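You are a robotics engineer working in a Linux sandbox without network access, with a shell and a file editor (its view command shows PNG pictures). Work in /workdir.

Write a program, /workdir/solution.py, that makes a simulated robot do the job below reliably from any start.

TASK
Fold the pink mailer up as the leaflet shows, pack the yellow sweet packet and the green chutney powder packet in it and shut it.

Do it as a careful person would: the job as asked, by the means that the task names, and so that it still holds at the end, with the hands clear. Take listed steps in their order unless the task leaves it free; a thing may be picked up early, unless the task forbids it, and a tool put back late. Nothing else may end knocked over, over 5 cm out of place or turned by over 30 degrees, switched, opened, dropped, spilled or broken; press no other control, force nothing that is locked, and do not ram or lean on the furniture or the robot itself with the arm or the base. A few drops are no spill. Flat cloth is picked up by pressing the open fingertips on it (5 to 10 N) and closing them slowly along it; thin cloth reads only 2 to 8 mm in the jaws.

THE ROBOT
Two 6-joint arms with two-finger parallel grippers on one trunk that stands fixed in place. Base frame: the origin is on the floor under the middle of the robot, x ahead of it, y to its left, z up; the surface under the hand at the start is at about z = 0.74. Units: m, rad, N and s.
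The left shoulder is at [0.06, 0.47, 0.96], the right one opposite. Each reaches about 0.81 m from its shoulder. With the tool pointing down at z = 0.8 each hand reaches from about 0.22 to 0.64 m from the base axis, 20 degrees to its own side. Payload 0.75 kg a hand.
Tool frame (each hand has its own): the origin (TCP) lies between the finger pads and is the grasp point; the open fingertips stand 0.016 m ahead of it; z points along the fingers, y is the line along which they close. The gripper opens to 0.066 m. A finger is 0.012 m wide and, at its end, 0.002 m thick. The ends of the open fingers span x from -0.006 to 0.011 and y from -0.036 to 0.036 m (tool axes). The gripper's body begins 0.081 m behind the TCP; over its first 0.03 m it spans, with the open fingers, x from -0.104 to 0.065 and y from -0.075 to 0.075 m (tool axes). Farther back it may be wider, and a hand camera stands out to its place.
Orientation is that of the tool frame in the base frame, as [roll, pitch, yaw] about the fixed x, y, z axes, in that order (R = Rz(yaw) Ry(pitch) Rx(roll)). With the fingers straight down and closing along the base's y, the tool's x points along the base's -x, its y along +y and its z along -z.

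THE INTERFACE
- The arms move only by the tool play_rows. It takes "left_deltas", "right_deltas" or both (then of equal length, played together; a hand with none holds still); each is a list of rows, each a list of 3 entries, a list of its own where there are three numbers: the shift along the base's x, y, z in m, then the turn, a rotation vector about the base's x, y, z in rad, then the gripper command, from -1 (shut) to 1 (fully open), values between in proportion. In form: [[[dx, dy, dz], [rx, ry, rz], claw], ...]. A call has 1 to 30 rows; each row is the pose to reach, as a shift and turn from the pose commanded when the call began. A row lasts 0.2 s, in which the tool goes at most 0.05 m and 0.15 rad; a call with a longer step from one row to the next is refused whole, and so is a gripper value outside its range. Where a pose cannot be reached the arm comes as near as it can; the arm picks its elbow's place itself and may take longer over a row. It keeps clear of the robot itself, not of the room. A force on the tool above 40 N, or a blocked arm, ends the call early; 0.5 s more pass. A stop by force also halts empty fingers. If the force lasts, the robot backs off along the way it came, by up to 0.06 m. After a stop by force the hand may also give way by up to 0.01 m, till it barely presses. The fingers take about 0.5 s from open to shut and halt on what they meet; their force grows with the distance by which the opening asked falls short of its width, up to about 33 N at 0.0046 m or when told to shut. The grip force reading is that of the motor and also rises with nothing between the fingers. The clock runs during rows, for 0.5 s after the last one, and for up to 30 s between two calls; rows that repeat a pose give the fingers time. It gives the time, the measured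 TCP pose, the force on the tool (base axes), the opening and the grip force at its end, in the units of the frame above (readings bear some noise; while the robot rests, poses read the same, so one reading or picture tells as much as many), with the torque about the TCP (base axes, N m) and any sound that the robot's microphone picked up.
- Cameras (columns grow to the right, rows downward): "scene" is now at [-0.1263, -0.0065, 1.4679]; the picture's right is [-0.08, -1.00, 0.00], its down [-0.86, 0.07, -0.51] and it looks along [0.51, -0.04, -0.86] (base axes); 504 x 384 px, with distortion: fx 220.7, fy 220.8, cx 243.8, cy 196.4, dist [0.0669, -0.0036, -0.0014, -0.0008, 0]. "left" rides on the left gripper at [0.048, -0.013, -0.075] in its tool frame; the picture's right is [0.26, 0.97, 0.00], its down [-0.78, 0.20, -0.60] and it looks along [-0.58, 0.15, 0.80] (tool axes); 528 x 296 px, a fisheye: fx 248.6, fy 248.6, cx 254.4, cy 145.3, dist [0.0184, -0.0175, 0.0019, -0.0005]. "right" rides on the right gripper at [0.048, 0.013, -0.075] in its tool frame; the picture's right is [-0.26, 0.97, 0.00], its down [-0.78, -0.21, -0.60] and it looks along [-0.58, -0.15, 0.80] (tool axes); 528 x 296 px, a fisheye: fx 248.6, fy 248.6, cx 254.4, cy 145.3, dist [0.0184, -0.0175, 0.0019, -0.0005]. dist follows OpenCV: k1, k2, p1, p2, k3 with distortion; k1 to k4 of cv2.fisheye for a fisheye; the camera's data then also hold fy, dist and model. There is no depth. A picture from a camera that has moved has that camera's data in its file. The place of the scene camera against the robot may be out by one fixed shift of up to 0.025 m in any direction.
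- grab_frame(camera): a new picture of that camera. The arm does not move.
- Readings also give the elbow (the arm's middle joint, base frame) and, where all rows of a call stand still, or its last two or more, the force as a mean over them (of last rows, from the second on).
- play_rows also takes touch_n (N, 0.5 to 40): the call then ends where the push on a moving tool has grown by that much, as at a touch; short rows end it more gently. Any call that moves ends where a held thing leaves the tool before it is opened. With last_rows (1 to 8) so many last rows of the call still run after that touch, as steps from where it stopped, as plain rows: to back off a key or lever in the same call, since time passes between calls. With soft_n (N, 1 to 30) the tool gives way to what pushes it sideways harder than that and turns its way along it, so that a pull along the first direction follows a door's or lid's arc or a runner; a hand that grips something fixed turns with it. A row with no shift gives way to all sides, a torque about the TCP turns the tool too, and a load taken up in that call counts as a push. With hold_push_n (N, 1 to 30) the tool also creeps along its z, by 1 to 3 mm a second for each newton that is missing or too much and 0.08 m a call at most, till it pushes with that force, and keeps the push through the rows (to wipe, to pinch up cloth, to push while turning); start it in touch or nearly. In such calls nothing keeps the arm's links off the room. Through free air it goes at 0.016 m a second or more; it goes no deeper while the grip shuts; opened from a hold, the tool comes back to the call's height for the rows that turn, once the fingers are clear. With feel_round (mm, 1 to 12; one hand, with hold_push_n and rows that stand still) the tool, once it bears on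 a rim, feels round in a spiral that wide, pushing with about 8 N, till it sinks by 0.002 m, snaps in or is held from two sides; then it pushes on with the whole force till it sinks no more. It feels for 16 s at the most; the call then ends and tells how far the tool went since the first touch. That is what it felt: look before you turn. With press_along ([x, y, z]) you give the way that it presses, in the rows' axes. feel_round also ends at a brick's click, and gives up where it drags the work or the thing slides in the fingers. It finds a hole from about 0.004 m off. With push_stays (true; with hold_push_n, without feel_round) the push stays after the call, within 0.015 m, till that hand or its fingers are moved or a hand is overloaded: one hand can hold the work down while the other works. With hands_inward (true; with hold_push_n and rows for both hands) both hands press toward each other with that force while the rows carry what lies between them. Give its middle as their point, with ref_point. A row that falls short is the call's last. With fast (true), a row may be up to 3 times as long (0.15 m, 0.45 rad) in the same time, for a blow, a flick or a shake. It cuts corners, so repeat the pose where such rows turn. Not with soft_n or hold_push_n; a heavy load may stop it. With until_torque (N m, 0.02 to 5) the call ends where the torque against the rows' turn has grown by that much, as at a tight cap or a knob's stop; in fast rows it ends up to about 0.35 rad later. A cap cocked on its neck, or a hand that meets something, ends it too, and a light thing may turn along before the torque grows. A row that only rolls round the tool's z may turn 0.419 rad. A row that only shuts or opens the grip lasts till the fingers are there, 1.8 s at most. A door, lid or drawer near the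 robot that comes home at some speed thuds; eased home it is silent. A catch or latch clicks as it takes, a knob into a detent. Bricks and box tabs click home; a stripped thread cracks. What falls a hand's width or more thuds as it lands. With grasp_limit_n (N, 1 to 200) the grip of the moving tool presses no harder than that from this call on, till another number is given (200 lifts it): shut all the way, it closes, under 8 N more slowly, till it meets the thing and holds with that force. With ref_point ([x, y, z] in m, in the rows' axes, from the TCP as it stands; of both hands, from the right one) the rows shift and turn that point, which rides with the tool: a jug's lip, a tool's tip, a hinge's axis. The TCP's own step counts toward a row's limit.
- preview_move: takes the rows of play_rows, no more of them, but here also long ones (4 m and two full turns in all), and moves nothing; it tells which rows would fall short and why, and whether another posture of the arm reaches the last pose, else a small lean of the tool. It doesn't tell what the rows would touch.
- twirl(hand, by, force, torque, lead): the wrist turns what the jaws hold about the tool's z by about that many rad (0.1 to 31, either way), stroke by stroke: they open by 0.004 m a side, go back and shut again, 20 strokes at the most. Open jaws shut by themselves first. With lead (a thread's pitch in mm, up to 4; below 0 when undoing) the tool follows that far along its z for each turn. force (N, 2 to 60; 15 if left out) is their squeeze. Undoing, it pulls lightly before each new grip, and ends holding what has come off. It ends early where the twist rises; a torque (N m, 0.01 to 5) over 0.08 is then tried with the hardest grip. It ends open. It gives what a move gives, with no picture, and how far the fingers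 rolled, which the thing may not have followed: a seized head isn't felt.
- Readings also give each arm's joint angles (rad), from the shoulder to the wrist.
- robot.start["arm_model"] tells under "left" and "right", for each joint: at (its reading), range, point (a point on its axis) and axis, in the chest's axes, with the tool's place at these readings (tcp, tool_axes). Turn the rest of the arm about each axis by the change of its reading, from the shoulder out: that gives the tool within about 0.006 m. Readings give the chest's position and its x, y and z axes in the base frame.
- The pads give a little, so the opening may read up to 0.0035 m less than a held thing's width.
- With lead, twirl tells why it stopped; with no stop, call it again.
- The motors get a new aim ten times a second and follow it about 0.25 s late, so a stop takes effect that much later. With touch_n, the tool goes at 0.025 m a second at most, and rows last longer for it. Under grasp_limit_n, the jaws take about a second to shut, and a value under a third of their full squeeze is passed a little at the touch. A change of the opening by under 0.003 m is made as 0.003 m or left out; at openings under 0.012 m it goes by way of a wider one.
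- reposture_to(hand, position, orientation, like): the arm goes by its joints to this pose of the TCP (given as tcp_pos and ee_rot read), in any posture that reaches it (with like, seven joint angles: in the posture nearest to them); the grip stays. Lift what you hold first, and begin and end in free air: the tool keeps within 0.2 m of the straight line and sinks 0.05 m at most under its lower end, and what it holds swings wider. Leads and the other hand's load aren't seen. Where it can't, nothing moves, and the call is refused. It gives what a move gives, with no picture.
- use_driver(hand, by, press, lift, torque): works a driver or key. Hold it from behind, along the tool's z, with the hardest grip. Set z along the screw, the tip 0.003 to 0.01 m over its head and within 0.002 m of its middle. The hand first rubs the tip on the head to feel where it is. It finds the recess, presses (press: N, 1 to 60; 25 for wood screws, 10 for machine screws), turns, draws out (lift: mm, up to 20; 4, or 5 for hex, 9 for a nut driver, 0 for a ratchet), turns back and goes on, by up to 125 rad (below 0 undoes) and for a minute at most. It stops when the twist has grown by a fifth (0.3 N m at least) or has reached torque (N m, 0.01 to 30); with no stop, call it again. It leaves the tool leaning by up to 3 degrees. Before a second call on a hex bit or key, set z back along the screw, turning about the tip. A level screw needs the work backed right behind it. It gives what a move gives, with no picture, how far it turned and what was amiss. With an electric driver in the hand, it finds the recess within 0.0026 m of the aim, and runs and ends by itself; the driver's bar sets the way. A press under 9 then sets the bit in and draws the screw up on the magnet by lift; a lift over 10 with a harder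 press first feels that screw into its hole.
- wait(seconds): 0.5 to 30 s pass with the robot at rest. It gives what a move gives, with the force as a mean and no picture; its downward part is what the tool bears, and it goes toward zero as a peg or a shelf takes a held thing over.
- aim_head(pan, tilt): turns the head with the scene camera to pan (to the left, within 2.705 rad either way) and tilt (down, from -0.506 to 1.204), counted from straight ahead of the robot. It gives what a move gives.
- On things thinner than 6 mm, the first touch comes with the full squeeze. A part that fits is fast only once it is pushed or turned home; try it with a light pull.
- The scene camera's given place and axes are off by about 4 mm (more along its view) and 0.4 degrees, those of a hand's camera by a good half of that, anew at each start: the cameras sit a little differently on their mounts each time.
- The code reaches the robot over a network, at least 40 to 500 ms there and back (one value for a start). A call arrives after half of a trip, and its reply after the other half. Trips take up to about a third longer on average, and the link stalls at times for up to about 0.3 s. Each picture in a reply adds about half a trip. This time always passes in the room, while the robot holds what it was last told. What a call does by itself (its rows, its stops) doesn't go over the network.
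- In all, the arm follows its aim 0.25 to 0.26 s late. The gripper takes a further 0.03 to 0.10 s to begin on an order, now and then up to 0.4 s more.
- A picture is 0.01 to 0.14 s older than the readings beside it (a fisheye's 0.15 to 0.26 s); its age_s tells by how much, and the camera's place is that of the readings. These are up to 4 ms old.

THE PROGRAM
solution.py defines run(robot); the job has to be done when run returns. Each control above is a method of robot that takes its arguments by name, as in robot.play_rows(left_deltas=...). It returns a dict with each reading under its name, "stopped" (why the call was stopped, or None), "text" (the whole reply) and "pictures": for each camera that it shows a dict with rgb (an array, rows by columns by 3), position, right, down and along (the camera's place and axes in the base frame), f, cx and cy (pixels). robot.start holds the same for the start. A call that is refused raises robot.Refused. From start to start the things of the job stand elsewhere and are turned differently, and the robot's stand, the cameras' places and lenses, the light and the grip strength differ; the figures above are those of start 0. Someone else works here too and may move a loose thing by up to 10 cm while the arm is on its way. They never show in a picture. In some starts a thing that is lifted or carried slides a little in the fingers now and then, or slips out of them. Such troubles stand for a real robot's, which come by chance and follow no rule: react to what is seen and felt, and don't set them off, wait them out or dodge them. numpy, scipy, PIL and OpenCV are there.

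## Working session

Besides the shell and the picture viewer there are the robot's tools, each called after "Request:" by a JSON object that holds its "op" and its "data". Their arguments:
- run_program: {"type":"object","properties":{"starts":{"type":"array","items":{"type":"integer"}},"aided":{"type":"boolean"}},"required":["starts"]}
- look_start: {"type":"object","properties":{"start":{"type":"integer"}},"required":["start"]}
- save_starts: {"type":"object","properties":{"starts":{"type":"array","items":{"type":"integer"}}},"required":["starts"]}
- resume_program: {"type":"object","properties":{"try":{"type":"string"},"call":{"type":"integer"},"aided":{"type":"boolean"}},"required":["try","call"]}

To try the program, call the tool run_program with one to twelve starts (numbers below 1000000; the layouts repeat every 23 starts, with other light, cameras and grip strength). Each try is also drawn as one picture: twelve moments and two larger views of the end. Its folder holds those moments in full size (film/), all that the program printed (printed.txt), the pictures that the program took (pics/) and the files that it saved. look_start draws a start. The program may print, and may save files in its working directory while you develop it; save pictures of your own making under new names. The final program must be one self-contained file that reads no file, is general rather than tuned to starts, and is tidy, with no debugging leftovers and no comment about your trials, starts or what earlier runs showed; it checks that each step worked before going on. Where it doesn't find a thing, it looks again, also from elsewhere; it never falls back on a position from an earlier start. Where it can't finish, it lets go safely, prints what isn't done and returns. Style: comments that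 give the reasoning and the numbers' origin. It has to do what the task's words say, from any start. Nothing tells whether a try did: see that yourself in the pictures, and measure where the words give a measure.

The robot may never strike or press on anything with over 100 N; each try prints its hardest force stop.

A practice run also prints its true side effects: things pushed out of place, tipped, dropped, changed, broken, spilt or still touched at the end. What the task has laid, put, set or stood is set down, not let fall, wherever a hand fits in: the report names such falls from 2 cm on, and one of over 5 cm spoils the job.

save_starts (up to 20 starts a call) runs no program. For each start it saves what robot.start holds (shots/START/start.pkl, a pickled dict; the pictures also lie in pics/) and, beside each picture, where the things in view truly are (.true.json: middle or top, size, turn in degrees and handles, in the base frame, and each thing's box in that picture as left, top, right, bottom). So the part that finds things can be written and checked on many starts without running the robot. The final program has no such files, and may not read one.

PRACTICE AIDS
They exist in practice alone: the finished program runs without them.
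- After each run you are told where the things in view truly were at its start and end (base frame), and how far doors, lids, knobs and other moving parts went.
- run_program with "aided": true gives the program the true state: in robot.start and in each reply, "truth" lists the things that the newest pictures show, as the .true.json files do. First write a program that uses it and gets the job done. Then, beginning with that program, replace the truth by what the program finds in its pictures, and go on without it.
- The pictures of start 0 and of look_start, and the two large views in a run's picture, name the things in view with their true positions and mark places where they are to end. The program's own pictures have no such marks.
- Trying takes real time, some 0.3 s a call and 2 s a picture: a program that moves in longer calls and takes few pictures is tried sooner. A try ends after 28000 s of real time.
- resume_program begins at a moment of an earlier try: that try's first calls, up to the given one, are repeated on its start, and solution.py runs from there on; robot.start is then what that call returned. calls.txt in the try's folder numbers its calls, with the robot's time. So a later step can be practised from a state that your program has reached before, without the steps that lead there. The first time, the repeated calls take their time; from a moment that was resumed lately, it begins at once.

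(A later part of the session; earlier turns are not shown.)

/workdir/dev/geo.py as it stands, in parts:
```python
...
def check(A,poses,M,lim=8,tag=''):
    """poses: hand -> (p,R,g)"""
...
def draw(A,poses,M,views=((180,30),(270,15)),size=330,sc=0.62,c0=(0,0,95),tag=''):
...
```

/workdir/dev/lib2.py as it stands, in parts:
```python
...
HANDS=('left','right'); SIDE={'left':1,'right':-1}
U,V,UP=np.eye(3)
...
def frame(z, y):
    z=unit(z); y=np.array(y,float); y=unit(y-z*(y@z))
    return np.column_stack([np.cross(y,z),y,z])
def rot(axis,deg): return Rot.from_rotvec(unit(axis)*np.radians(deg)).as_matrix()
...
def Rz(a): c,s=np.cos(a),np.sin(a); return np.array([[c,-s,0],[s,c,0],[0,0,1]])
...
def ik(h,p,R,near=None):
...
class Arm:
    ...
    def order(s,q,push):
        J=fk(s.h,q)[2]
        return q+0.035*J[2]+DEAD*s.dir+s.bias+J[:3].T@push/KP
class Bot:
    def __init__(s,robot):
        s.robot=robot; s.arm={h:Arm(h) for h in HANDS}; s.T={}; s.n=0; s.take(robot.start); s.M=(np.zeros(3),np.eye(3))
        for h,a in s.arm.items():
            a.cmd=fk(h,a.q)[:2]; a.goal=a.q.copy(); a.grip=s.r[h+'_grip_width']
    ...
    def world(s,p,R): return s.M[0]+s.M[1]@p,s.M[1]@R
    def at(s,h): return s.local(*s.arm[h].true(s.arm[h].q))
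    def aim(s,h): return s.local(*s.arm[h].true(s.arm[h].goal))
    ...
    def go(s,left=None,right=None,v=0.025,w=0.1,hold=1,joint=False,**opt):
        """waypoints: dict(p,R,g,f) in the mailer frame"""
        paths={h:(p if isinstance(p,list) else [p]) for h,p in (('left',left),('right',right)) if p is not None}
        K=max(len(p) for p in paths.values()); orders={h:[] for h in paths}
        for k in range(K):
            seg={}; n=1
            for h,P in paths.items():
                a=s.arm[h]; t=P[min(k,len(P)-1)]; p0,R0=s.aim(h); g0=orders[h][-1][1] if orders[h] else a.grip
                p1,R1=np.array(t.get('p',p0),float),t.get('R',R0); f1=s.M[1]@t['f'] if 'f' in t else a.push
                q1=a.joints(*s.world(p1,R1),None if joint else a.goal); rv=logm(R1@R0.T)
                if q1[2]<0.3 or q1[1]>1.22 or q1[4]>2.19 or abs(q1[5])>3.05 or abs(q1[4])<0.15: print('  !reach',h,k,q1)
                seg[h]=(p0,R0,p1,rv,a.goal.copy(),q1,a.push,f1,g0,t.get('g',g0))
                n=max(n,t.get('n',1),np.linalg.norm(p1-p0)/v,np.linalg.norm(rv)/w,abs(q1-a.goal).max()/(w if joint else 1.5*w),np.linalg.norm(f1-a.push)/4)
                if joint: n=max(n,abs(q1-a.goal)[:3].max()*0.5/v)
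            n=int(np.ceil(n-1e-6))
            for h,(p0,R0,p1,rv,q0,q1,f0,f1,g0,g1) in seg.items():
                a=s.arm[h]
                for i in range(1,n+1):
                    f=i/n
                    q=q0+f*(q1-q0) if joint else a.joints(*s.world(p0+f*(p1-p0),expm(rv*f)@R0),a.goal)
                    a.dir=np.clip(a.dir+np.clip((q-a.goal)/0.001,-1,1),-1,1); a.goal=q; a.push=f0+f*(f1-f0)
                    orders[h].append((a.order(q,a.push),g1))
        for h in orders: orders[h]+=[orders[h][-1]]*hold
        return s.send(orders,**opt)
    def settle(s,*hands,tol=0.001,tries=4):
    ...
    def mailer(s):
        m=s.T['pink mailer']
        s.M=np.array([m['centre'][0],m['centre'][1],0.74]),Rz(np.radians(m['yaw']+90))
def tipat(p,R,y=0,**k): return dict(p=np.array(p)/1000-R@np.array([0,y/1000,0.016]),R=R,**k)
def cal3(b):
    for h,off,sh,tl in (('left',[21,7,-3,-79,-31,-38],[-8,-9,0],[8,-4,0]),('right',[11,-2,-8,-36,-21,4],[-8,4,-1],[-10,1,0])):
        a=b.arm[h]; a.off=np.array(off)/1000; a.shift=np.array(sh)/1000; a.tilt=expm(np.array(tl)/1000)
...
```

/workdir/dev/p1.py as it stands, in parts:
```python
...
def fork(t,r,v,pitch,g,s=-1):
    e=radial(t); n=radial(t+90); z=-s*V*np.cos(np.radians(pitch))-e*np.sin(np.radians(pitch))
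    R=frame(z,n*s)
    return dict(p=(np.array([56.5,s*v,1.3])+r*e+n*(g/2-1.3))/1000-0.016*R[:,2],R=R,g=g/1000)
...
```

```bash
cd /workdir/dev; python3 - <<'E'
s=open('lib2.py').read()
s=s.replace("orders[h].append((a.order(q,a.push),g1))","orders[h].append((a.order(q,a.push),g0+f*(g1-g0)))")
s=s.replace("        for h in orders: orders[h]+=[orders[h][-1]]*hold\n","            if DRY: DRY(s,[P[min(k,len(P)-1)] for P in paths.values()],{h:o[-1][1] for h,o in orders.items()})\n        for h in orders: orders[h]+=[orders[h][-1]]*hold\n")
s=s.replace("LOG=[]","LOG=[]; DRY=None")
s=s.replace("s.T={}; s.n=0;","s.T={}; s.A={}; s.n=0;")
s=s.replace("""        s.M=np.array([m['centre'][0],m['centre'][1],0.74]),Rz(np.radians(m['yaw']+90))""","""        s.M=np.array([m['centre'][0],m['centre'][1],0.74]),Rz(np.radians(m['yaw']+90))
    def wait(s,t): s.take(s.robot.wait(seconds=t)); s.n+=1""")
s+='''
def cs(a): return np.cos(np.radians(a)),np.sin(np.radians(a))
def tip(p,R,g=0,finger=0,**k):
    """fingertip (finger +-1 on tool +-y, 0 middle) at p (mm) with gap g (mm)"""
    return dict(p=(np.array(p,float)-R@np.array([0,finger*g/2,16]))/1000,R=R,g=g/1000,**k)
def hinged(T,t):
    R,o=T; return dict(t,p=R@t['p']+o/1000,R=R@t['R'])
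def fold(h,d,a,T=None):
    R=rot(np.cross([*d,0],UP),a); h3=np.array([*h,1.3]); R0,t0=T or (np.eye(3),np.zeros(3)); return R0@R,R0@(h3-R@h3)+t0
HAND={1:'left',-1:'right'}
'''
open('lib2.py','w').write(s)
E
cat > dry.py <<'E'
import sys,re; sys.path.insert(0,'/workdir/dev')
import lib2, geo, numpy as np, cv2
from lib2 import *
class Fake:
    def __init__(s):
        s.start=pickle.load(open('/workdir/shots/3/start.pkl','rb'))
class DryBot(Bot):
    def take(s,r):
        if r: Bot.take(s,r)
    def sync(s,h,p,R): a=s.arm[h]; a.q=a.goal=ik(h,p,R); a.cmd=(p,R)
    def send(s,orders,**opt):
        for h,L in orders.items(): a=s.arm[h]; a.q=a.goal.copy(); a.grip=L[-1][1]; s.rows+=len(L)/len(orders)
        return True
    def pic(s,c): pass
    def wait(s,t): pass
    def ang(s): pass
    def mailer(s): pass
    def settle(s,*a,**k): pass
    def show(s,tag='',*a,**k):
        if s.on: print('--',tag); IM.append(geo.draw(s.A,s.last,s.M,tag=tag,views=s.views))
IM=[]
def hook(b,ts,gs):
    for t in ts: b.A.update(t.get('A',{}))
    b.last={h:(*b.aim(h),gs.get(h,b.arm[h].grip)) for h in HANDS}
    if not b.on: return
    import io,contextlib; o=io.StringIO()
    with contextlib.redirect_stdout(o): geo.check(b.A,b.last,b.M,lim=b.lim)
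    parts=o.getvalue().strip().split('|'); out=''
    for p in parts[1:]:
        p=p.strip()
        if p.startswith('LR'): out+=' '+p if int(p.split(':')[1])<45 else ''; continue
        h='left' if p[0]=='L' else 'right'; w=[x for x in p.split()[3:] if not (x[0]=='f' and int(x.split(':')[1])>=-2 and 'PLAT' not in x)]
        if h in gs or w: out+=f' {p[0]}'+(f' {p.split()[1]} q6={b.arm[h].goal[4]:.1f} q7={b.arm[h].goal[5]:.1f}' if h in gs else '')+' '+' '.join(w)
    print(out)
lib2.DRY=hook
def bot(x=0.39,y=0,yaw=0,A={},lim=6):
    b=DryBot(Fake()); b.M=geo.MM(x,y,yaw); b.A=dict(A); b.on=True; b.lim=lim; b.rows=0; b.views=((180,30),(270,15)); return b
def save(cols=5):
    T=IM+[IM[0]*0]*(-len(IM)%cols); cv2.imwrite('/workdir/v/a.png',np.vstack([np.hstack(T[i:i+cols]) for i in range(0,len(T),cols)]))
def load(*names):
    G=dict(lib2.__dict__)
    for n in names: exec(open(f'/workdir/dev/{n}.py').read(),G)
    return G
E
cat > st.py <<'E'
K={1:'l',-1:'r'}
def one(b,s,path,**k): return b.go(**{HAND[s]:path},**k)
def lean(s,tilt,back=0,flip=True):
    """tool leaning toward its own side by tilt and toward the lid by back; jaws along v; flip: camera toward the lid"""
    return rot(V,back)@rot(U,-s*tilt)@frame([0,0,-1],[0,-1 if flip else 1,0])
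def travel(b,s,t,up=130):
    h=HAND[s]; p,R=b.aim(h); one(b,s,dict(t),joint=True,v=0.04,w=0.13,hold=0)
def press(b,s,at,R,f=3):
    one(b,s,[tip([*at,14],R)],hold=0); one(b,s,[tip([*at,2],R),dict(f=[0,0,-f])],v=0.005)
def unpress(b,s,up=30):
    p,R=b.aim(HAND[s]); one(b,s,[dict(f=[0,0,0]),dict(p=p+[0,0,up/1000])],hold=0)
def rest(b,s):
    a=b.arm[HAND[s]]; a.goal=a.q.copy(); a.dir[:]=0; one(b,s,dict())
def scoop(b,s,edge,out,R,finger):
    """edge: point of the card's edge; out: its outward normal"""
    edge=np.array(edge,float); out=np.array(out,float)
    one(b,s,[tip(edge+5*out+14*UP,R,66,finger)],hold=0); one(b,s,[tip(edge+3*out-1*UP,R,66,finger)],v=0.004)
    rest(b,s); b.show('down',[HAND[s]],(0,finger*0.033,0.016))
    one(b,s,dict(g=0.050,n=2),hold=2); b.show('closed',[HAND[s]],(0,finger*0.025,0.016)); b.ang()
def back_wall(b,s):
    h=HAND[s]; k=K[s]
    RH=lean(-s,20,-8); R0=lean(s,15,0,False)
    b.go(**{HAND[-s]:tip([10,-s*35,90],RH),h:tip([82,s*145,90],R0,66,s)},joint=True,v=0.04,w=0.13)
    press(b,-s,[10,-s*35],RH)
    scoop(b,s,[82,s*137.5,0],[0,s,0],R0,s)
    def ear(beta,r,tilt,g):
        c,n=cs(beta); return tip([82,s*(87.4+r*c+1.3*n),1.3+r*n-1.3*c],lean(s,tilt,0,False),g,s,A={k+'be':beta+4})
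    one(b,s,[ear(3,46,15,50),ear(15,45,17,50),ear(30,42,24,50)],v=0.006); b.show('ear30',[h],(0,s*0.025,0.016)); b.ang()
    one(b,s,[ear(45,35,32,50),ear(55,25,35,50)],v=0.008); b.show('ear55',[h],(0,s*0.025,0.016)); b.ang()
    one(b,s,[ear(55,25,35,4),dict(g=0,n=3)],v=0.008,grasp_limit_n=20); b.show('grasp'); b.ang(); b.pic(h)
    def on_ear(theta,beta,pitch,at,g=0,**kw):
        c,n=cs(pitch); R=frame([-n,-s*c,0],[0,0,-s])
        T=fold((0,s*87.4),(0,s),beta,fold((56.5,0),(1,0),theta))
        return dict(hinged(T,tip([at[0],s*at[1],1.3 if g==0 else 0],R,g,s)),A={'bw':theta,k+'be':beta},**kw)
    one(b,s,[on_ear(t,be,0,(82,112)) for t,be in ((0,55),(15,50),(30,38),(45,20),(60,5))],v=0.008); b.show('wall60'); b.ang()
    one(b,s,[on_ear(60,5,0,(82,112),14),on_ear(60,5,20,(88,106),14),on_ear(60,3,45,(92,102),14),on_ear(60,3,45,(92,102),0,n=3)],v=0.008,hold=3); b.show('regrip'); b.ang(); b.pic(h)
    one(b,s,[on_ear(70,0,45,(92,102))],v=0.008); unpress(b,-s,60); one(b,-s,tip([-20,-s*200,120],RH))
    M0=b.M; goal=np.array([0.39,0,0.74])
    p,R=b.aim(h); b.M=(goal,np.eye(3)); one(b,s,[on_ear(70,0,45,(92,102))],v=0.015); b.show('dragged'); b.ang()
    for T in ((90,110),(125,),(135,)):
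        one(b,s,[on_ear(t,0,45,(92,102)) for t in T],v=0.008,w=0.07); b.show(f'wall{T[-1]}'); b.ang()
    b.pic(h); b.wait(12); b.ang()
    one(b,s,[on_ear(t,0,45,(92,102)) for t in (120,100,82)],v=0.008,w=0.08); b.ang()
    t=on_ear(82,0,45,(92,102)); one(b,s,[dict(g=0.03,n=2),dict(p=t['p']-0.08*t['R'][:,2])]); b.pic(h); b.show('back wall done'); b.ang()
E
cat > p2.py <<'E'
from dry import *
G=load('st'); b=bot(0.334,-0.015); G['back_wall'](b,1); save(6); print(b.rows)
E
python3 p2.py
```

```text
 L d484 q6=0.9 q7=0.6  R d436 q6=0.6 q7=-2.4 
 R d431 q6=0.4 q7=-2.4 
 R d431 q6=0.4 q7=-2.5 
 R d431 q6=0.4 q7=-2.5 
 L d478 q6=0.8 q7=0.5 
 L d479 q6=0.7 q7=0.5 
 L d479 q6=0.7 q7=0.5 
-- down
 L d479 q6=0.7 q7=0.5 
-- closed
 L d479 q6=0.7 q7=0.5 f+/lbe:-3
 L d475 q6=0.7 q7=0.5 f+/lbe:-3
 L d463 q6=0.7 q7=0.3 
-- ear30
 L d452 q6=0.6 q7=0.1 
 L d452 q6=0.6 q7=-0.0 
-- ear55
 L d441 q6=0.6 q7=-0.1 
 L d441 q6=0.6 q7=-0.1 
-- grasp
 L d441 q6=0.6 q7=-0.2 
 L d394 q6=0.4 q7=-1.0 
 L d356 q6=0.7 q7=-1.9 
 L d366 q6=1.2 q7=-2.2 rail/tab:-15 cam/liw:1 cam/tab:4
 L d407 q6=1.4 q7=-2.4 f+/tab:-11 rail/tab:-26 cam/liw:-11 cam/tab:-26 mot/tab:-2 wr/tab:-15
-- wall60
 L d402 q6=1.4 q7=-2.4 f+/tab:-11 rail/tab:-23 cam/liw:-11 cam/tab:-23 mot/tab:1 wr/tab:-13
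 L d419 q6=1.1 q7=-2.1 
 L d475 q6=1.1 q7=-1.5 
 L d479 q6=1.1 q7=-1.5 
-- regrip
 L d459 q6=0.9 q7=-1.7 
 R d431 q6=0.4 q7=-2.5 
 R d433 q6=0.5 q7=-2.4 
 R d307 q6=0.6 q7=-2.8 
 L d501 q6=1.1 q7=-1.6 
-- dragged
 L d444 q6=0.7 q7=-2.0 
 L d390 q6=0.5 q7=-2.8 
-- wall110
 L d358 q6=0.6 q7=2.7 
-- wall125
 L d344 q6=0.7 q7=2.3 
-- wall135
 L d368 q6=0.5 q7=2.9 
 L d416 q6=0.6 q7=-2.4 
 L d467 q6=0.9 q7=-1.8 
 L d467 q6=0.9 q7=-1.8 
 L d450 q6=1.0 q7=-1.8 
-- back wall done
264.0
```

View /workdir/v/a.png

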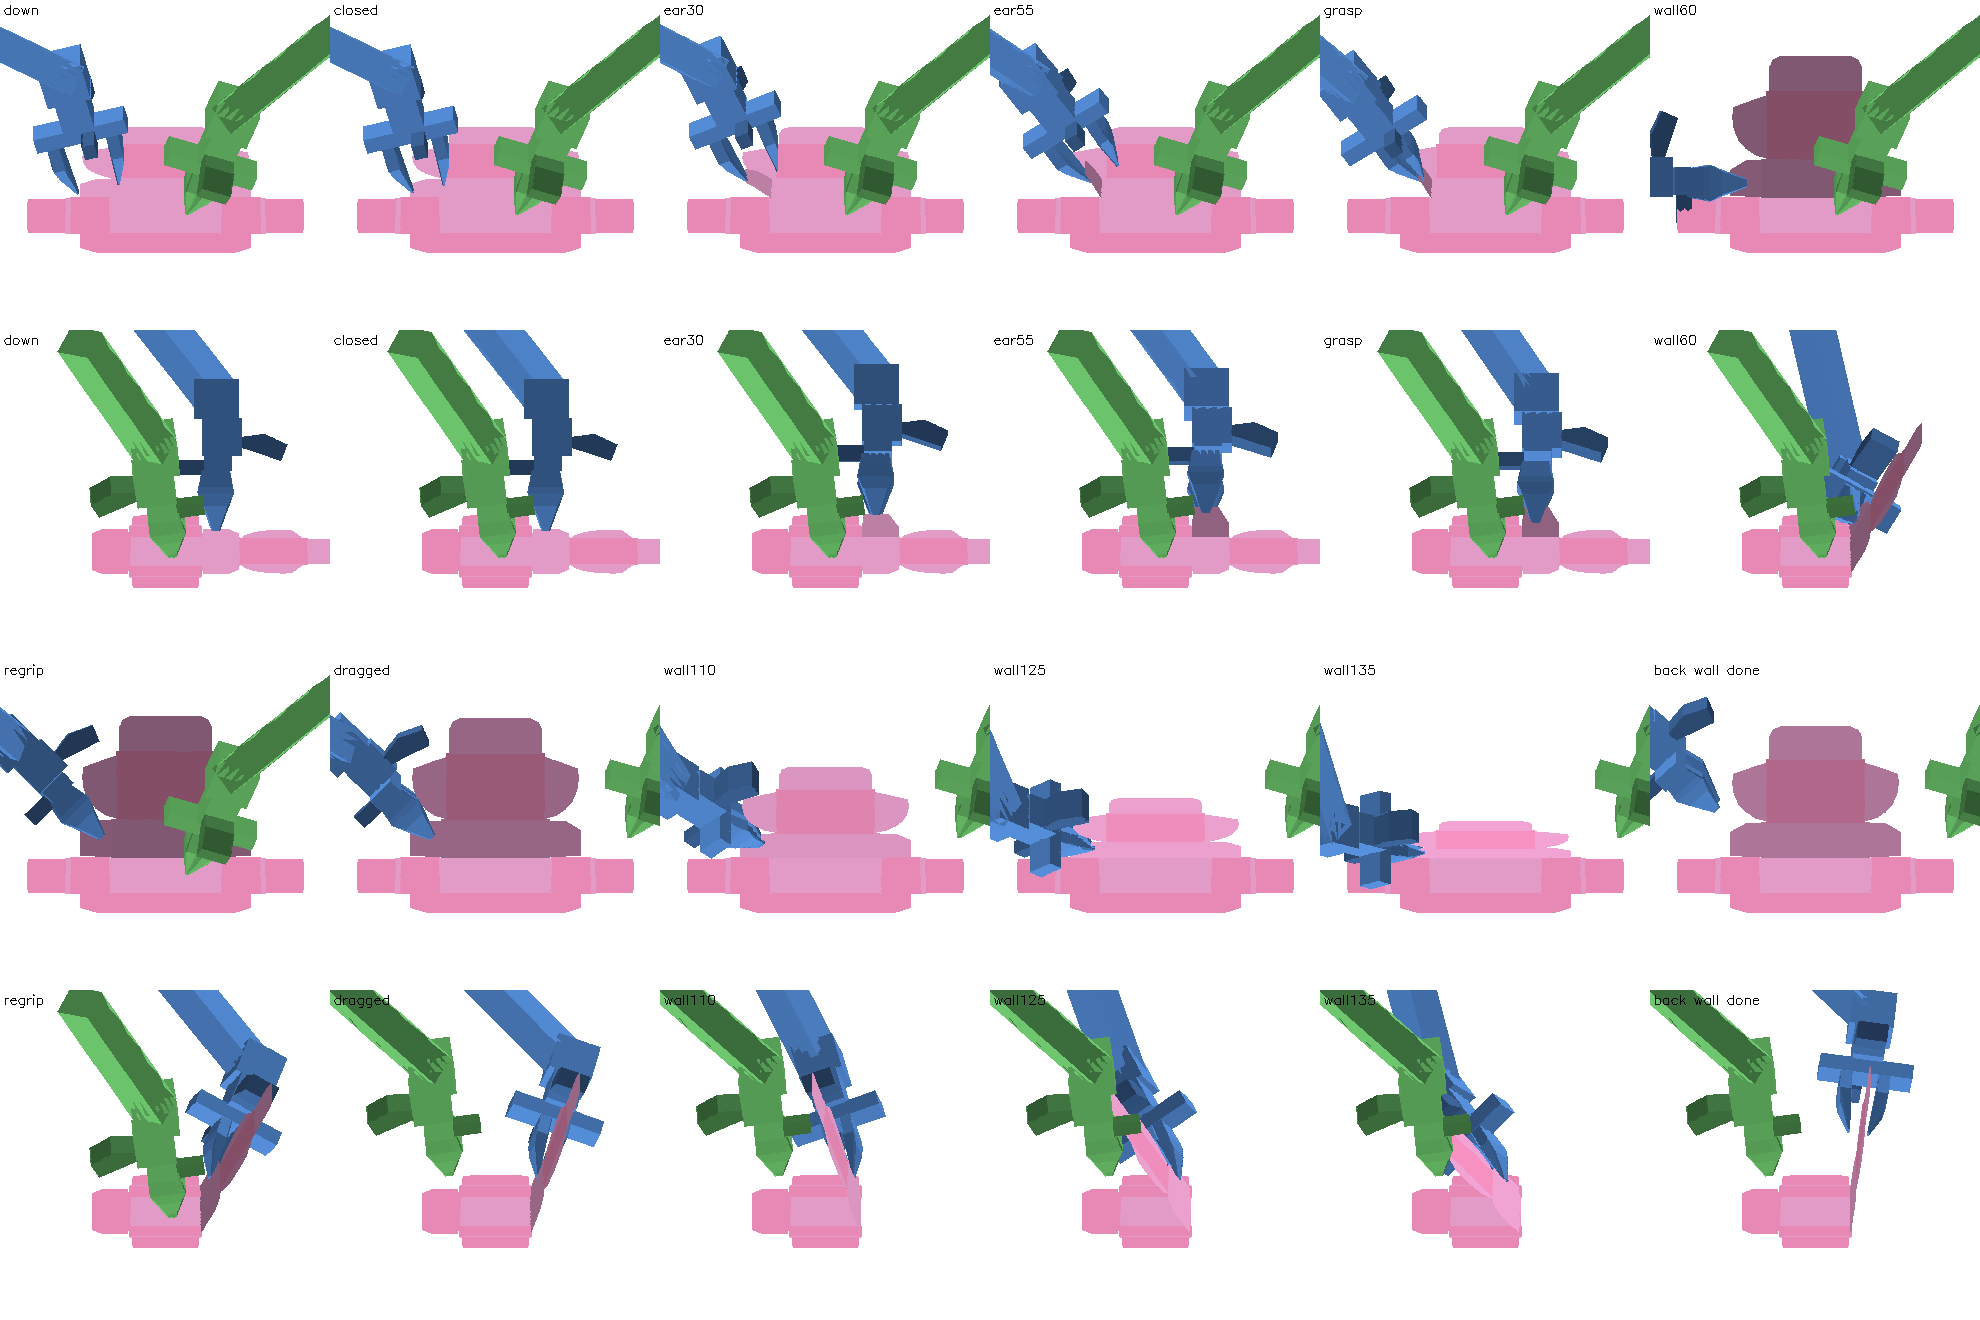

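```bash
cd /workdir/dev; python3 - <<'E'
s=open('st.py').read(); s=s[:s.index('def back_wall')]
s+='''def fork(s,theta,r,v,pitch=0,lead=0,tool=None,g=66,gap=0,**kw):
    """lower fingertip behind the back wall/lid (at theta), r from its hinge"""
    c,n=cs(pitch); R=rot(U,s*lead)@frame([-n,-s*c,0],[0,0,-s])
    p=fold((56.5,0),(1,0),theta); return tip(p[0]@[56.5+r,s*v,-gap]+p[1],fold((56.5,0),(1,0),theta if tool is None else tool)[0]@R,g,s,A={'bw':theta},**kw)
def lift_lid(b,s):
    h=HAND[s]; k=K[s]; F=(0,s*0.025,0.016)
    RH=lean(-s,15,0)@Rz(-s*np.pi/2); R0=lean(s,18,0,False)
    b.go(**{HAND[-s]:tip([-10,-s*15,90],RH),h:tip([176,s*140,90],R0,66,s)},joint=True,v=0.04,w=0.13)
    press(b,-s,[-10,-s*15],RH)
    scoop(b,s,[176,s*132.5,0],[0,s,0],R0,s)
    one(b,s,[fork(s,2,119,127.5,0,72,g=50),fork(s,10,119,125,0,62,g=50)],v=0.005); b.show('10',[h],F); b.ang()
    one(b,s,[fork(s,20,119,118,0,40,g=50),fork(s,30,119,110,5,15,g=66)],v=0.008); b.show('30',[h],F); b.ang()
    one(b,s,[fork(s,34,110,90,10,0),fork(s,38,100,68,15,-2)],v=0.012); b.show('38',[h],F); b.ang()
    one(b,s,[fork(s,55,80,68,20,-2),fork(s,70,70,68,22,-2),fork(s,85,70,68,22,-2)],v=0.012); b.show('85',[h],F); b.ang(); b.pic(h)
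    b.wait(6)
    one(b,s,[fork(s,70,70,68,22,-2),fork(s,55,80,68,20,-2),fork(s,42,95,68,20,-2),fork(s,42,125,160,20,-2)],v=0.02); b.A['bw']=48; b.show('rest',[h],F); b.ang()
def drag(b,x,y,yaw=0):
    R={s:lean(s,18,0)@Rz(s*np.pi/2) for s in (1,-1)}
    b.go(**{HAND[s]:tip([0,s*100,60],R[s]) for s in (1,-1)},joint=True,v=0.04,w=0.13)
    b.go(**{HAND[s]:tip([0,s*100,14],R[s]) for s in (1,-1)},hold=0)
    b.go(**{HAND[s]:[tip([0,s*100,2],R[s]),dict(f=[0,0,-2])] for s in (1,-1)},v=0.005); b.show('drag')
    b.M=np.array([x,y,0.74]),Rz(yaw)
    b.go(**{HAND[s]:tip([0,s*100,2],R[s]) for s in (1,-1)},v=0.01); b.show('dragged'); b.ang()
    b.go(**{HAND[s]:[dict(f=[0,0,0]),tip([0,s*100,40],R[s])] for s in (1,-1)})
def back_wall(b,s):
    h=HAND[s]; F=(0,s*0.033,0.016)
    RH=frame([-0.1,s*0.86,-0.5],[s,0,0])
    b.go(**{HAND[-s]:tip([-25,-s*110,60],RH),h:fork(s,42,125,170,20,-2,A2=0)|dict(A={})},joint=True,v=0.04,w=0.13)
    press(b,-s,[-25,-s*82],RH)
    one(b,s,[fork(s,42,95,68,20,-2),fork(s,55,75,70,22,-2),fork(s,70,54,74,25,-2),fork(s,90,52,74,25,-2)],v=0.012); b.show('90',[h],F); b.ang()
    for T in ((105,120),(130,),(136,)):
        one(b,s,[fork(s,t,52,74,25,-2,95) for t in T],v=0.006); b.show(f'{T[-1]}',HANDS,F); b.ang()
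    b.pic(h); b.wait(12); b.ang()
    one(b,s,[fork(s,t,52,74,25,-2,min(t,95)) for t in (120,100,80,70)]+[fork(s,70,90,160,25,-2)],v=0.015); b.A['bw']=82; b.pic(h); b.show('back wall done'); b.ang()
'''
open('st.py','w').write(s)
E
cat > p2.py <<'E'
from dry import *
G=load('st'); b=bot(0.334,-0.015); G['lift_lid'](b,1); G['unpress'](b,-1,50); G['drag'](b,0.38,0); G['back_wall'](b,1); IM[:]=[IM[i] for i in (1,3,5,7,11,12)]; save(6); print(b.rows)
E
python3 p2.py
```

```text
 L d553 q6=1.1 q7=0.5  R d473 q6=0.8 q7=2.4 
 R d466 q6=0.7 q7=2.4 
 R d466 q6=0.6 q7=2.4 
 R d466 q6=0.6 q7=2.4 
 L d548 q6=1.0 q7=0.5 
 L d549 q6=1.0 q7=0.4 
 L d549 q6=1.0 q7=0.4 
-- down
 L d549 q6=1.0 q7=0.4 
-- closed
 L d543 q6=0.9 q7=0.5 f+/llw:-3
 L d499 q6=0.6 q7=0.2 f+/llw:-3
-- 10
 L d447 q6=0.6 q7=-1.0 f+/llw:-3
 L d450 q6=1.1 q7=-1.4 f+/llw:-4
-- 30
 L d484 q6=1.3 q7=-1.5 
 L d496 q6=1.3 q7=-1.5 
-- 38
 L d459 q6=1.2 q7=-1.8  LR f-/cam:44
 L d424 q6=1.1 q7=-2.1  LR f-/cam:40
 L d391 q6=1.0 q7=-2.5  R rail/l:-2 LR f-/cam:37
-- 85
 L d424 q6=1.1 q7=-2.1  LR f-/cam:40
 L d459 q6=1.2 q7=-1.8  LR f-/cam:44
 L d496 q6=1.3 q7=-1.5 
 L d482 q6=1.4 q7=-1.5 
-- rest
 R d466 q6=0.6 q7=2.4 
 R d468 q6=0.8 q7=2.4 
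 L d422 q6=0.7 q7=2.2  R d400 q6=0.6 q7=2.1 
 L d420 q6=0.5 q7=2.1  R d398 q6=0.5 q7=2.0 
 L d420 q6=0.5 q7=2.1  R d398 q6=0.5 q7=2.0 
 L d420 q6=0.5 q7=2.1  R d398 q6=0.5 q7=2.0 
-- drag
 L d441 q6=0.6 q7=2.0  R d441 q6=0.6 q7=2.0 
-- dragged
 L d441 q6=0.6 q7=2.0  R d441 q6=0.6 q7=2.0 
 L d442 q6=0.7 q7=2.1  R d442 q6=0.7 q7=2.1 
 L d521 q6=1.5 q7=-1.4  R d365 q6=0.9 q7=0.6 
 R d388 q6=0.9 q7=0.6 d405/riw:0 d405/tab:-21
 R d392 q6=0.9 q7=0.5 f+/base:-3 f+/row:-3 f-/base:-3 f-/row:-3 d405/riw:-2 d405/tab:-33
 R d392 q6=0.9 q7=0.5 f+/base:-3 f+/row:-3 f-/base:-3 f-/row:-3 d405/riw:-2 d405/tab:-33
 L d532 q6=1.4 q7=-1.4  R f+/base:-3 f+/row:-3 f-/base:-3 f-/row:-3 d405/riw:-2 d405/tab:-33
 L d494 q6=1.3 q7=-1.7  R f+/base:-3 f+/row:-3 f-/base:-3 f-/row:-3 d405/riw:-2 d405/tab:-33
 L d456 q6=1.1 q7=-2.0  R f+/base:-3 f+/row:-3 f-/base:-3 f-/row:-3 d405/riw:-2 d405/tab:-33
 L d411 q6=1.0 q7=-2.5  R f+/base:-3 f+/row:-3 f-/base:-3 f-/row:-3 d405/riw:-2 d405/tab:-33
-- 90
 L d394 q6=0.9 q7=-2.7  R f+/base:-3 f+/row:-3 f-/base:-3 f-/row:-3 d405/riw:-2 d405/tab:-33
 L d384 q6=0.9 q7=-2.8  R f+/base:-3 f+/row:-3 f-/base:-3 f-/row:-3 cam/rlw:-5 d405/riw:-2 d405/tab:-33
-- 120
 L d379 q6=0.9 q7=-2.8  R f+/base:-3 f+/row:-3 f-/base:-3 f-/row:-3 cam/rlw:2 d405/riw:-2 d405/tab:-33
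-- 130
 L d377 q6=0.9 q7=-2.8  R f+/base:-3 f+/row:-3 f-/base:-3 f-/row:-3 d405/riw:-2 d405/tab:-33
-- 136
 L d384 q6=0.9 q7=-2.8  R f+/base:-3 f+/row:-3 f-/base:-3 f-/row:-3 cam/rlw:-5 d405/riw:-2 d405/tab:-33
 L d398 q6=0.9 q7=-2.7  R f+/base:-3 f+/row:-3 f-/base:-3 f-/row:-3 d405/riw:-2 d405/tab:-33
 L d433 q6=1.0 q7=-2.3  R f+/base:-3 f+/row:-3 f-/base:-3 f-/row:-3 d405/riw:-2 d405/tab:-33
 L d455 q6=1.1 q7=-2.0  R f+/base:-3 f+/row:-3 f-/base:-3 f-/row:-3 d405/riw:-2 d405/tab:-33
 L d432 q6=1.2 q7=-2.0  R f+/base:-3 f+/row:-3 f-/base:-3 f-/row:-3 d405/riw:-2 d405/tab:-33
-- back wall done
237.0
```

View /workdir/v/a.png

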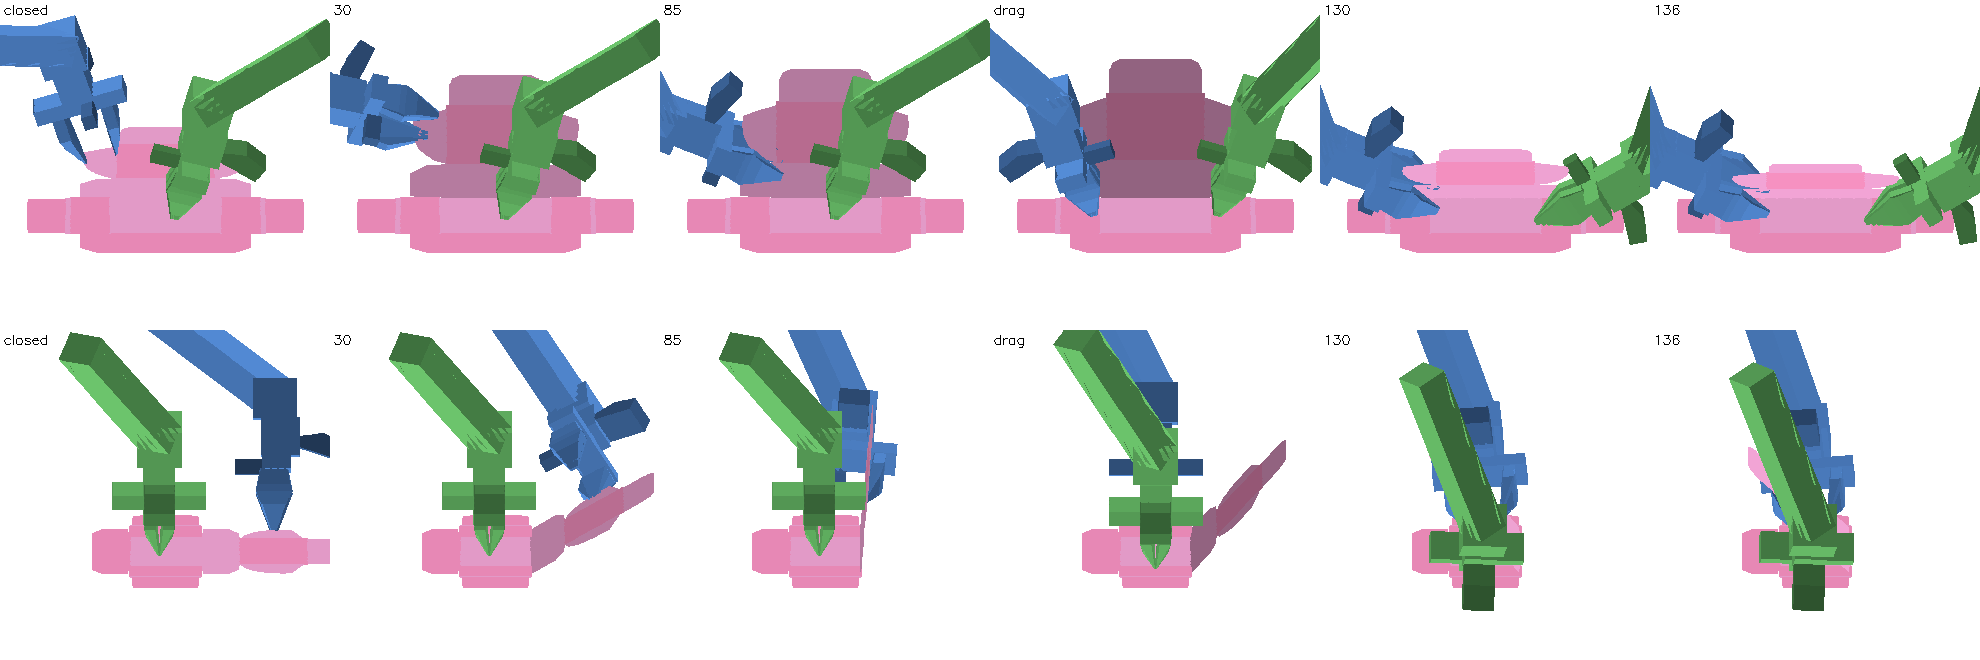

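```bash
cd /workdir/dev; python3 - <<'E'
s=open('st.py').read()
a=s.index('def lean'); e=s.index('def travel')
s=s[:a]+'''def lean(s,tilt,back=0,roll=0):
    """tool leaning toward its own side by tilt and toward the lid by back; roll 0: D405 to the lid, 90: to the other hand, 180: to the robot"""
    return rot(V,back)@rot(U,-s*tilt)@rot(UP,-s*roll)@frame([0,0,-1],[0,1,0])
'''+s[e:]
s=s.replace("RH=lean(-s,15,0)@Rz(-s*np.pi/2); R0=lean(s,18,0,False)","RH=lean(-s,15,0,160); R0=lean(s,18)")
s=s.replace("lean(s,18,0)@Rz(s*np.pi/2)","lean(s,15,0,70)")
s=s.replace("RH=frame([-0.1,s*0.86,-0.5],[s,0,0])","RH=lean(-s,58,10,90)")
open('st.py','w').write(s)
E
cat > p2.py <<'E'
from dry import *
G=load('st'); b=bot(0.334,-0.015); G['lift_lid'](b,1); G['unpress'](b,-1,50); G['drag'](b,0.38,0); G['back_wall'](b,1); print(b.rows)
E
python3 p2.py | cut -c1-150 | awk '!s[$0]++'
cat > e6.py <<'E'
def run(robot):
    b=Bot(robot); cal3(b); b.mailer()
    for s in (1,-1): b.sync(HAND[s],*b.world(np.array([0,s*0.16,0.2]),lean(s,10)))
    lift_lid(b,1); unpress(b,-1,50); drag(b,0.38,0); b.pic('scene'); b.ang(); b.mailer(); b.show('x'); back_wall(b,1)
E
cd ..; ./mk lib2 st e6
```

```text
 L d553 q6=1.1 q7=0.5  R d473 q6=0.8 q7=-1.9 
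 R d466 q6=0.7 q7=-2.0 
 R d466 q6=0.6 q7=-2.0 
 L d548 q6=1.0 q7=0.5 
 L d549 q6=1.0 q7=0.4 
-- down
-- closed
 L d543 q6=0.9 q7=0.5 f+/llw:-3
 L d499 q6=0.6 q7=0.2 f+/llw:-3
-- 10
 L d447 q6=0.6 q7=-1.0 f+/llw:-3
 L d450 q6=1.1 q7=-1.4 f+/llw:-4
-- 30
 L d484 q6=1.3 q7=-1.5 
 L d496 q6=1.3 q7=-1.5 
-- 38
 L d459 q6=1.2 q7=-1.8 
 L d424 q6=1.1 q7=-2.1  LR f-/rail:33
 L d391 q6=1.0 q7=-2.5  LR f-/rail:35
-- 85
 L d482 q6=1.4 q7=-1.5 
-- rest
 R d468 q6=0.8 q7=-2.0 
 L d431 q6=0.7 q7=-0.5  R d409 q6=0.7 q7=-0.6 
 L d428 q6=0.6 q7=-0.6  R d406 q6=0.6 q7=-0.7 
 L d428 q6=0.6 q7=-0.6  R d406 q6=0.5 q7=-0.7 
-- drag
 L d449 q6=0.6 q7=-0.7  R d449 q6=0.6 q7=-0.7 
-- dragged
 L d449 q6=0.7 q7=-0.6  R d449 q6=0.7 q7=-0.6 
 L d521 q6=1.5 q7=-1.4  R d364 q6=0.9 q7=-2.3 
 R d387 q6=0.9 q7=-2.4 cam/riw:3
 R d390 q6=0.9 q7=-2.5 f+/base:-3 f+/row:-4 f+/tab:-4 f-/base:-3 f-/row:-4 f-/tab:-4 cam/riw:-4 cam/tab:-4
 L d532 q6=1.4 q7=-1.4  R f+/base:-3 f+/row:-4 f+/tab:-4 f-/base:-3 f-/row:-4 f-/tab:-4 cam/riw:-4 cam/tab:-4
 L d494 q6=1.3 q7=-1.7  R f+/base:-3 f+/row:-4 f+/tab:-4 f-/base:-3 f-/row:-4 f-/tab:-4 cam/riw:-4 cam/tab:-4
 L d456 q6=1.1 q7=-2.0  R f+/base:-3 f+/row:-4 f+/tab:-4 f-/base:-3 f-/row:-4 f-/tab:-4 cam/riw:-4 cam/tab:-4
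 L d411 q6=1.0 q7=-2.5  R f+/base:-3 f+/row:-4 f+/tab:-4 f-/base:-3 f-/row:-4 f-/tab:-4 cam/riw:-4 cam/tab:-4
-- 90
 L d394 q6=0.9 q7=-2.7  R f+/base:-3 f+/row:-4 f+/tab:-4 f-/base:-3 f-/row:-4 f-/tab:-4 cam/riw:-4 cam/tab:-4 d405/rlw:-6
 L d384 q6=0.9 q7=-2.8  R f+/base:-3 f+/row:-4 f+/tab:-4 f-/base:-3 f-/row:-4 f-/tab:-4 cam/riw:-4 cam/tab:-4
-- 120
 L d379 q6=0.9 q7=-2.8  R f+/base:-3 f+/row:-4 f+/tab:-4 f-/base:-3 f-/row:-4 f-/tab:-4 cam/riw:-4 cam/tab:-4
-- 130
 L d377 q6=0.9 q7=-2.8  R f+/base:-3 f+/row:-4 f+/tab:-4 f-/base:-3 f-/row:-4 f-/tab:-4 cam/riw:-4 cam/tab:-4
-- 136
 L d398 q6=0.9 q7=-2.7  R f+/base:-3 f+/row:-4 f+/tab:-4 f-/base:-3 f-/row:-4 f-/tab:-4 cam/riw:-4 cam/tab:-4 d405/rlw:4
 L d433 q6=1.0 q7=-2.3  R f+/base:-3 f+/row:-4 f+/tab:-4 f-/base:-3 f-/row:-4 f-/tab:-4 cam/riw:-4 cam/tab:-4
 L d455 q6=1.1 q7=-2.0  R f+/base:-3 f+/row:-4 f+/tab:-4 f-/base:-3 f-/row:-4 f-/tab:-4 cam/riw:-4 cam/tab:-4
 L d432 q6=1.2 q7=-2.0  R f+/base:-3 f+/row:-4 f+/tab:-4 f-/base:-3 f-/row:-4 f-/tab:-4 cam/riw:-4 cam/tab:-4
-- back wall done
205.0
```

```bash
cd /workdir/dev; sed -i 's/RH=lean(-s,58,10,90)/RH=lean(-s,48,-14,90)/; s/tip(\[-25,-s\*110,60\],RH)/tip([-45,-s*100,60],RH)/; s/press(b,-s,\[-25,-s\*82\],RH)/press(b,-s,[-45,-s*80],RH)/' st.py; python3 p2.py | cut -c1-150 | awk '!s[$0]++' | tail -16; cd ..; ./mk lib2 st e6
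```

```text
 L d456 q6=1.1 q7=-2.0  R f+/base:-3 f+/row:-3 f+/tab:-3 f-/row:-3 f-/tab:-3
 L d411 q6=1.0 q7=-2.5  R f+/base:-3 f+/row:-3 f+/tab:-3 f-/row:-3 f-/tab:-3
-- 90
 L d394 q6=0.9 q7=-2.7  R f+/base:-3 f+/row:-3 f+/tab:-3 f-/row:-3 f-/tab:-3
 L d384 q6=0.9 q7=-2.8  R f+/base:-3 f+/row:-3 f+/tab:-3 f-/row:-3 f-/tab:-3 rail/rlw:2
-- 120
 L d379 q6=0.9 q7=-2.8  R f+/base:-3 f+/row:-3 f+/tab:-3 f-/row:-3 f-/tab:-3 rail/rlw:1
-- 130
 L d377 q6=0.9 q7=-2.8  R f+/base:-3 f+/row:-3 f+/tab:-3 f-/row:-3 f-/tab:-3 rail/rlw:0
-- 136
 L d398 q6=0.9 q7=-2.7  R f+/base:-3 f+/row:-3 f+/tab:-3 f-/row:-3 f-/tab:-3
 L d433 q6=1.0 q7=-2.3  R f+/base:-3 f+/row:-3 f+/tab:-3 f-/row:-3 f-/tab:-3
 L d455 q6=1.1 q7=-2.0  R f+/base:-3 f+/row:-3 f+/tab:-3 f-/row:-3 f-/tab:-3
 L d432 q6=1.2 q7=-2.0  R f+/base:-3 f+/row:-3 f+/tab:-3 f-/row:-3 f-/tab:-3
-- back wall done
209.0
```

Request:
{"op": "run_program", "data": {"starts": [3], "aided": true}}

```text
start 3: the program ran to its end; ended at 79 s after 34 calls; force stops 0; side effects: none; picture: runs/015_start3/film.png
truly, at the start (base frame, m): pink mailer middle [0.334, -0.015, 0.741], turned -90.0 degrees; yellow sweet packet middle [0.421, 0.314, 0.751], turned 158.0 degrees; pink mailer inside top [0.338, -0.015, 0.743], turned -90.0 degrees; green chutney powder packet middle [0.551, -0.204, 0.749], turned -39.0 degrees; pink mailer left wall top middle [0.334, 0.143, 0.741], turned to 0.0 degrees (shut 90.0, open 0.0); pink mailer left inner wall middle [0.334, 0.177, 0.741], turned to 0.0 degrees (shut 90.0, open 0.0); pink mailer left back ear middle [0.421, 0.098, 0.741], turned to 0.0 degrees (shut 90.0, open 0.0); pink mailer left outer wall middle [0.334, 0.108, 0.741], turned to -0.0 degrees (shut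 90.0, open 0.0); pink mailer left lid wing middle [0.509, 0.088, 0.741], turned to 0.0 degrees (shut 90.0, open 0.0); pink mailer left front ear middle [0.248, 0.098, 0.741], turned to -0.0 degrees (shut 90.0, open 0.0); pink mailer back wall middle [0.423, -0.015, 0.741], turned to -0.0 degrees (shut 90.0, open 0.0); pink mailer lid middle [0.509, -0.015, 0.741], turned to -0.0 degrees (shut 90.0, open 0.0); pink mailer front wall middle [0.247, -0.015, 0.741], turned to 0.0 degrees (shut 90.0, open 0.0); pink mailer tuck flap middle [0.592, -0.015, 0.741], turned to -0.0 degrees (shut 90.0, open 0.0); pink mailer right back ear middle [0.421, -0.127, 0.741], turned to 0.0 degrees (shut 90.0, open 0.0); pink mailer right outer wall middle [0.334, -0.137, 0.741], turned to -0.0 degrees (shut 90.0, open 0.0)
truly, at the end (base frame, m): pink mailer middle [0.372, -0.002, 0.742], turned -91.0 degrees; yellow sweet packet middle [0.421, 0.314, 0.751], turned 158.0 degrees; pink mailer inside top [0.376, -0.002, 0.743], turned -91.0 degrees; green chutney powder packet middle [0.551, -0.204, 0.749], turned -39.0 degrees; pink mailer right front ear middle [0.284, -0.113, 0.742], turned to 0.0 degrees (shut 90.0, open 0.0); pink mailer right outer wall middle [0.371, -0.124, 0.742], turned to -0.0 degrees (shut 90.0, open 0.0); pink mailer right wall top middle [0.37, -0.159, 0.742], turned to 0.1 degrees (shut 90.0, open 0.0); pink mailer front wall middle [0.284, -0.001, 0.742], turned to 0.0 degrees (shut 90.0, open 0.0); pink mailer right inner wall middle [0.37, -0.193, 0.742], turned to 0.0 degrees (shut 90.0, open 0.0); pink mailer left inner wall middle [0.374, 0.19, 0.742], turned to 0.0 degrees (shut 90.0, open 0.0); pink mailer left wall top middle [0.374, 0.156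, 0.742], turned to 0.1 degrees (shut 90.0, open 0.0); pink mailer left back ear middle [0.46, 0.11, 0.742], turned to 0.0 degrees (shut 90.0, open 0.0); pink mailer left outer wall middle [0.373, 0.121, 0.742], turned to 0.0 degrees (shut 90.0, open 0.0); pink mailer right back ear middle [0.458, -0.115, 0.742], turned to 0.0 degrees (shut 90.0, open 0.0); pink mailer back wall middle [0.46, -0.002, 0.742], turned to -0.0 degrees (shut 90.0, open 0.0); pink mailer left lid wing middle [0.548, 0.099, 0.742], turned to 0.0 degrees (shut 90.0, open 0.0)
truly, parts that move: pink mailer left wall top turns from 90 (shut) to 0 (open) degrees: 0 at the start, 0 to 0.1 on the way, 0.1 at the end; pink mailer left inner wall turns from 90 (shut) to 0 (open) degrees: 0 at the start, 0 to 0 on the way, 0 at the end; pink mailer left back ear turns from 90 (shut) to 0 (open) degrees: 0 at the start, 0 to 0 on the way, 0 at the end; pink mailer left outer wall turns from 90 (shut) to 0 (open) degrees: -0 at the start, -0 to -0 on the way, 0 at the end; pink mailer left lid wing turns from 90 (shut) to 0 (open) degrees: 0 at the start, -0.1 to 0 on the way, 0 at the end; pink mailer left front ear turns from 90 (shut) to 0 (open) degrees: -0 at the start, -0 to -0 on the way, 0 at the end; pink mailer back wall turns from 90 (shut) to 0 (open) degrees: -0 at the start, -0 to -0 on the way, -0 at the end; pink mailer lid turns from 90 (shut) to 0 (open) degrees: -0 at the start, -0 to -0 on the way, 0 at the end
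[8] down L [177.1 134.8 -0.7] e[ 0. -0.2 0.1] f[-2 2 0] g66
[9] closed L [178.4 127.2 3.9] e[ 1.3 -0.2 2.1] f[-4 3 1] g50
     M [0.335, -0.015, 0.741] -91.0 0 
[10] 10 L [172.7 125.3 17.1] e[-1.2 0.3 -3.6] f[ 4 -3 -2] g50
     M [0.335, -0.015, 0.741] -91.0 0 
[11] 30 L [157.5 107.7 66.5] e[ 1.2 -0.2 0.1] f[-3 0 2] g66
     M [0.335, -0.015, 0.741] -91.0 0 
[12] 38 L [130.6 67.9 67.7] e[-0.6 -0.4 -0.4] f[-3 2 2] g66
     M [0.335, -0.015, 0.741] -91.0 0 
[13] 85 L [54.7 68.4 70. ] e[-1.3 0.2 -1.6] f[ 2 -1 -3] g66
     M [0.335, -0.015, 0.741] -91.0 0 
[16] rest L [142.5 161.4 85.9] e[-2.5 1.1 -4.1] f[ 4 -2 -3] g66
     M [0.335, -0.015, 0.741] -91.0 0 
[20] drag L [ 1.1 99.8 3.1] e[ 1.1 -0.2 1.1] f[-1 3 9] g0 R [ 0.6 -100.4 3.5] e[ 0.5 -0.5 1.5] f[-3 -4 13] g0
[21] dragged L [-7.2 95.4 3.2] e[-7.2 -4.6 1.2] f[-6 3 10] g0 R [ -3.9 -98.9 3.5] e[-4. 1.1 1.5] f[-7 -5 11] g0
     M [0.371, -0.002, 0.741] -90.0 0 
     M [0.372, -0.002, 0.742] -91.0 0 
[23] x L [ 8. 100.9 39.3] e[ 1.8 -1.2 -0.8] f[ 1 -1 -2] g0 R [ 13.2 -98.4 42.4] e[ 3.4 -0.5 2.3] f[ 1 2 -3] g0
  !reach right 0 [ 0.7523  0.5907  2.1835  2.3194  0.6065 -3.0955]
  >> ['right hand out of reach, approached as far as the arm can: row 3 (row 3: joint 6 at its end (1 is at the shoulder); short by 0.009 m and 0.0 rad)']
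  !reach right 0 [ 0.7526  0.6307  2.1734  2.3526  0.6264 -3.1354]
  !reach right 1 [ 0.7526  0.6307  2.1733  2.3524  0.6263 -3.1352]
  >> ['right hand out of reach, approached as far as the arm can: row 3 (row 3: joint 6 at its end (1 is at the shoulder); short by 0.006 m and 0.017 rad)']
[27] 90 L [56.9 74.3 52.1] e[-0.9 0.3 -1.2] f[ 3 -2 -3] g66
     M [0.372, -0.002, 0.742] -91.0 0 
[28] 120 L [31. 73.6 45.5] e[-0.7 -0.4 -1.5] f[ 3 -1 -3] g66 R [-70.1 -73.6 13.1] e[0. 0. 0.] f[-1 -1 2] g0
     M [0.372, -0.002, 0.742] -91.0 0 
[29] 130 L [23.4 73.5 41.1] e[-0.7 -0.4 -0.9] f[1 0 1] g66 R [-70.1 -73.6 13.1] e[0. 0. 0.] f[-1 -2 2] g0
     M [0.372, -0.002, 0.742] -91.0 0 
[30] 136 L [19.7 74. 37.5] e[-0.3 0. -0.9] f[2 0 1] g66 R [-70.1 -73.6 13.1] e[0. 0. 0.] f[ 0 -1 1] g0
     M [0.372, -0.002, 0.742] -91.0 0 
     M [0.372, -0.002, 0.742] -91.0 0 
[34] back wall done L [ 58.6 162.2 93.7] e[ 1.1 1.1 -3.1] f[ 3 -1 -3] g66 R [-38.1 -73.2 21.4] e[ 0.1 0.1 -0. ] f[-1 -2 3] g0
     M [0.372, -0.002, 0.742] -91.0 0
```

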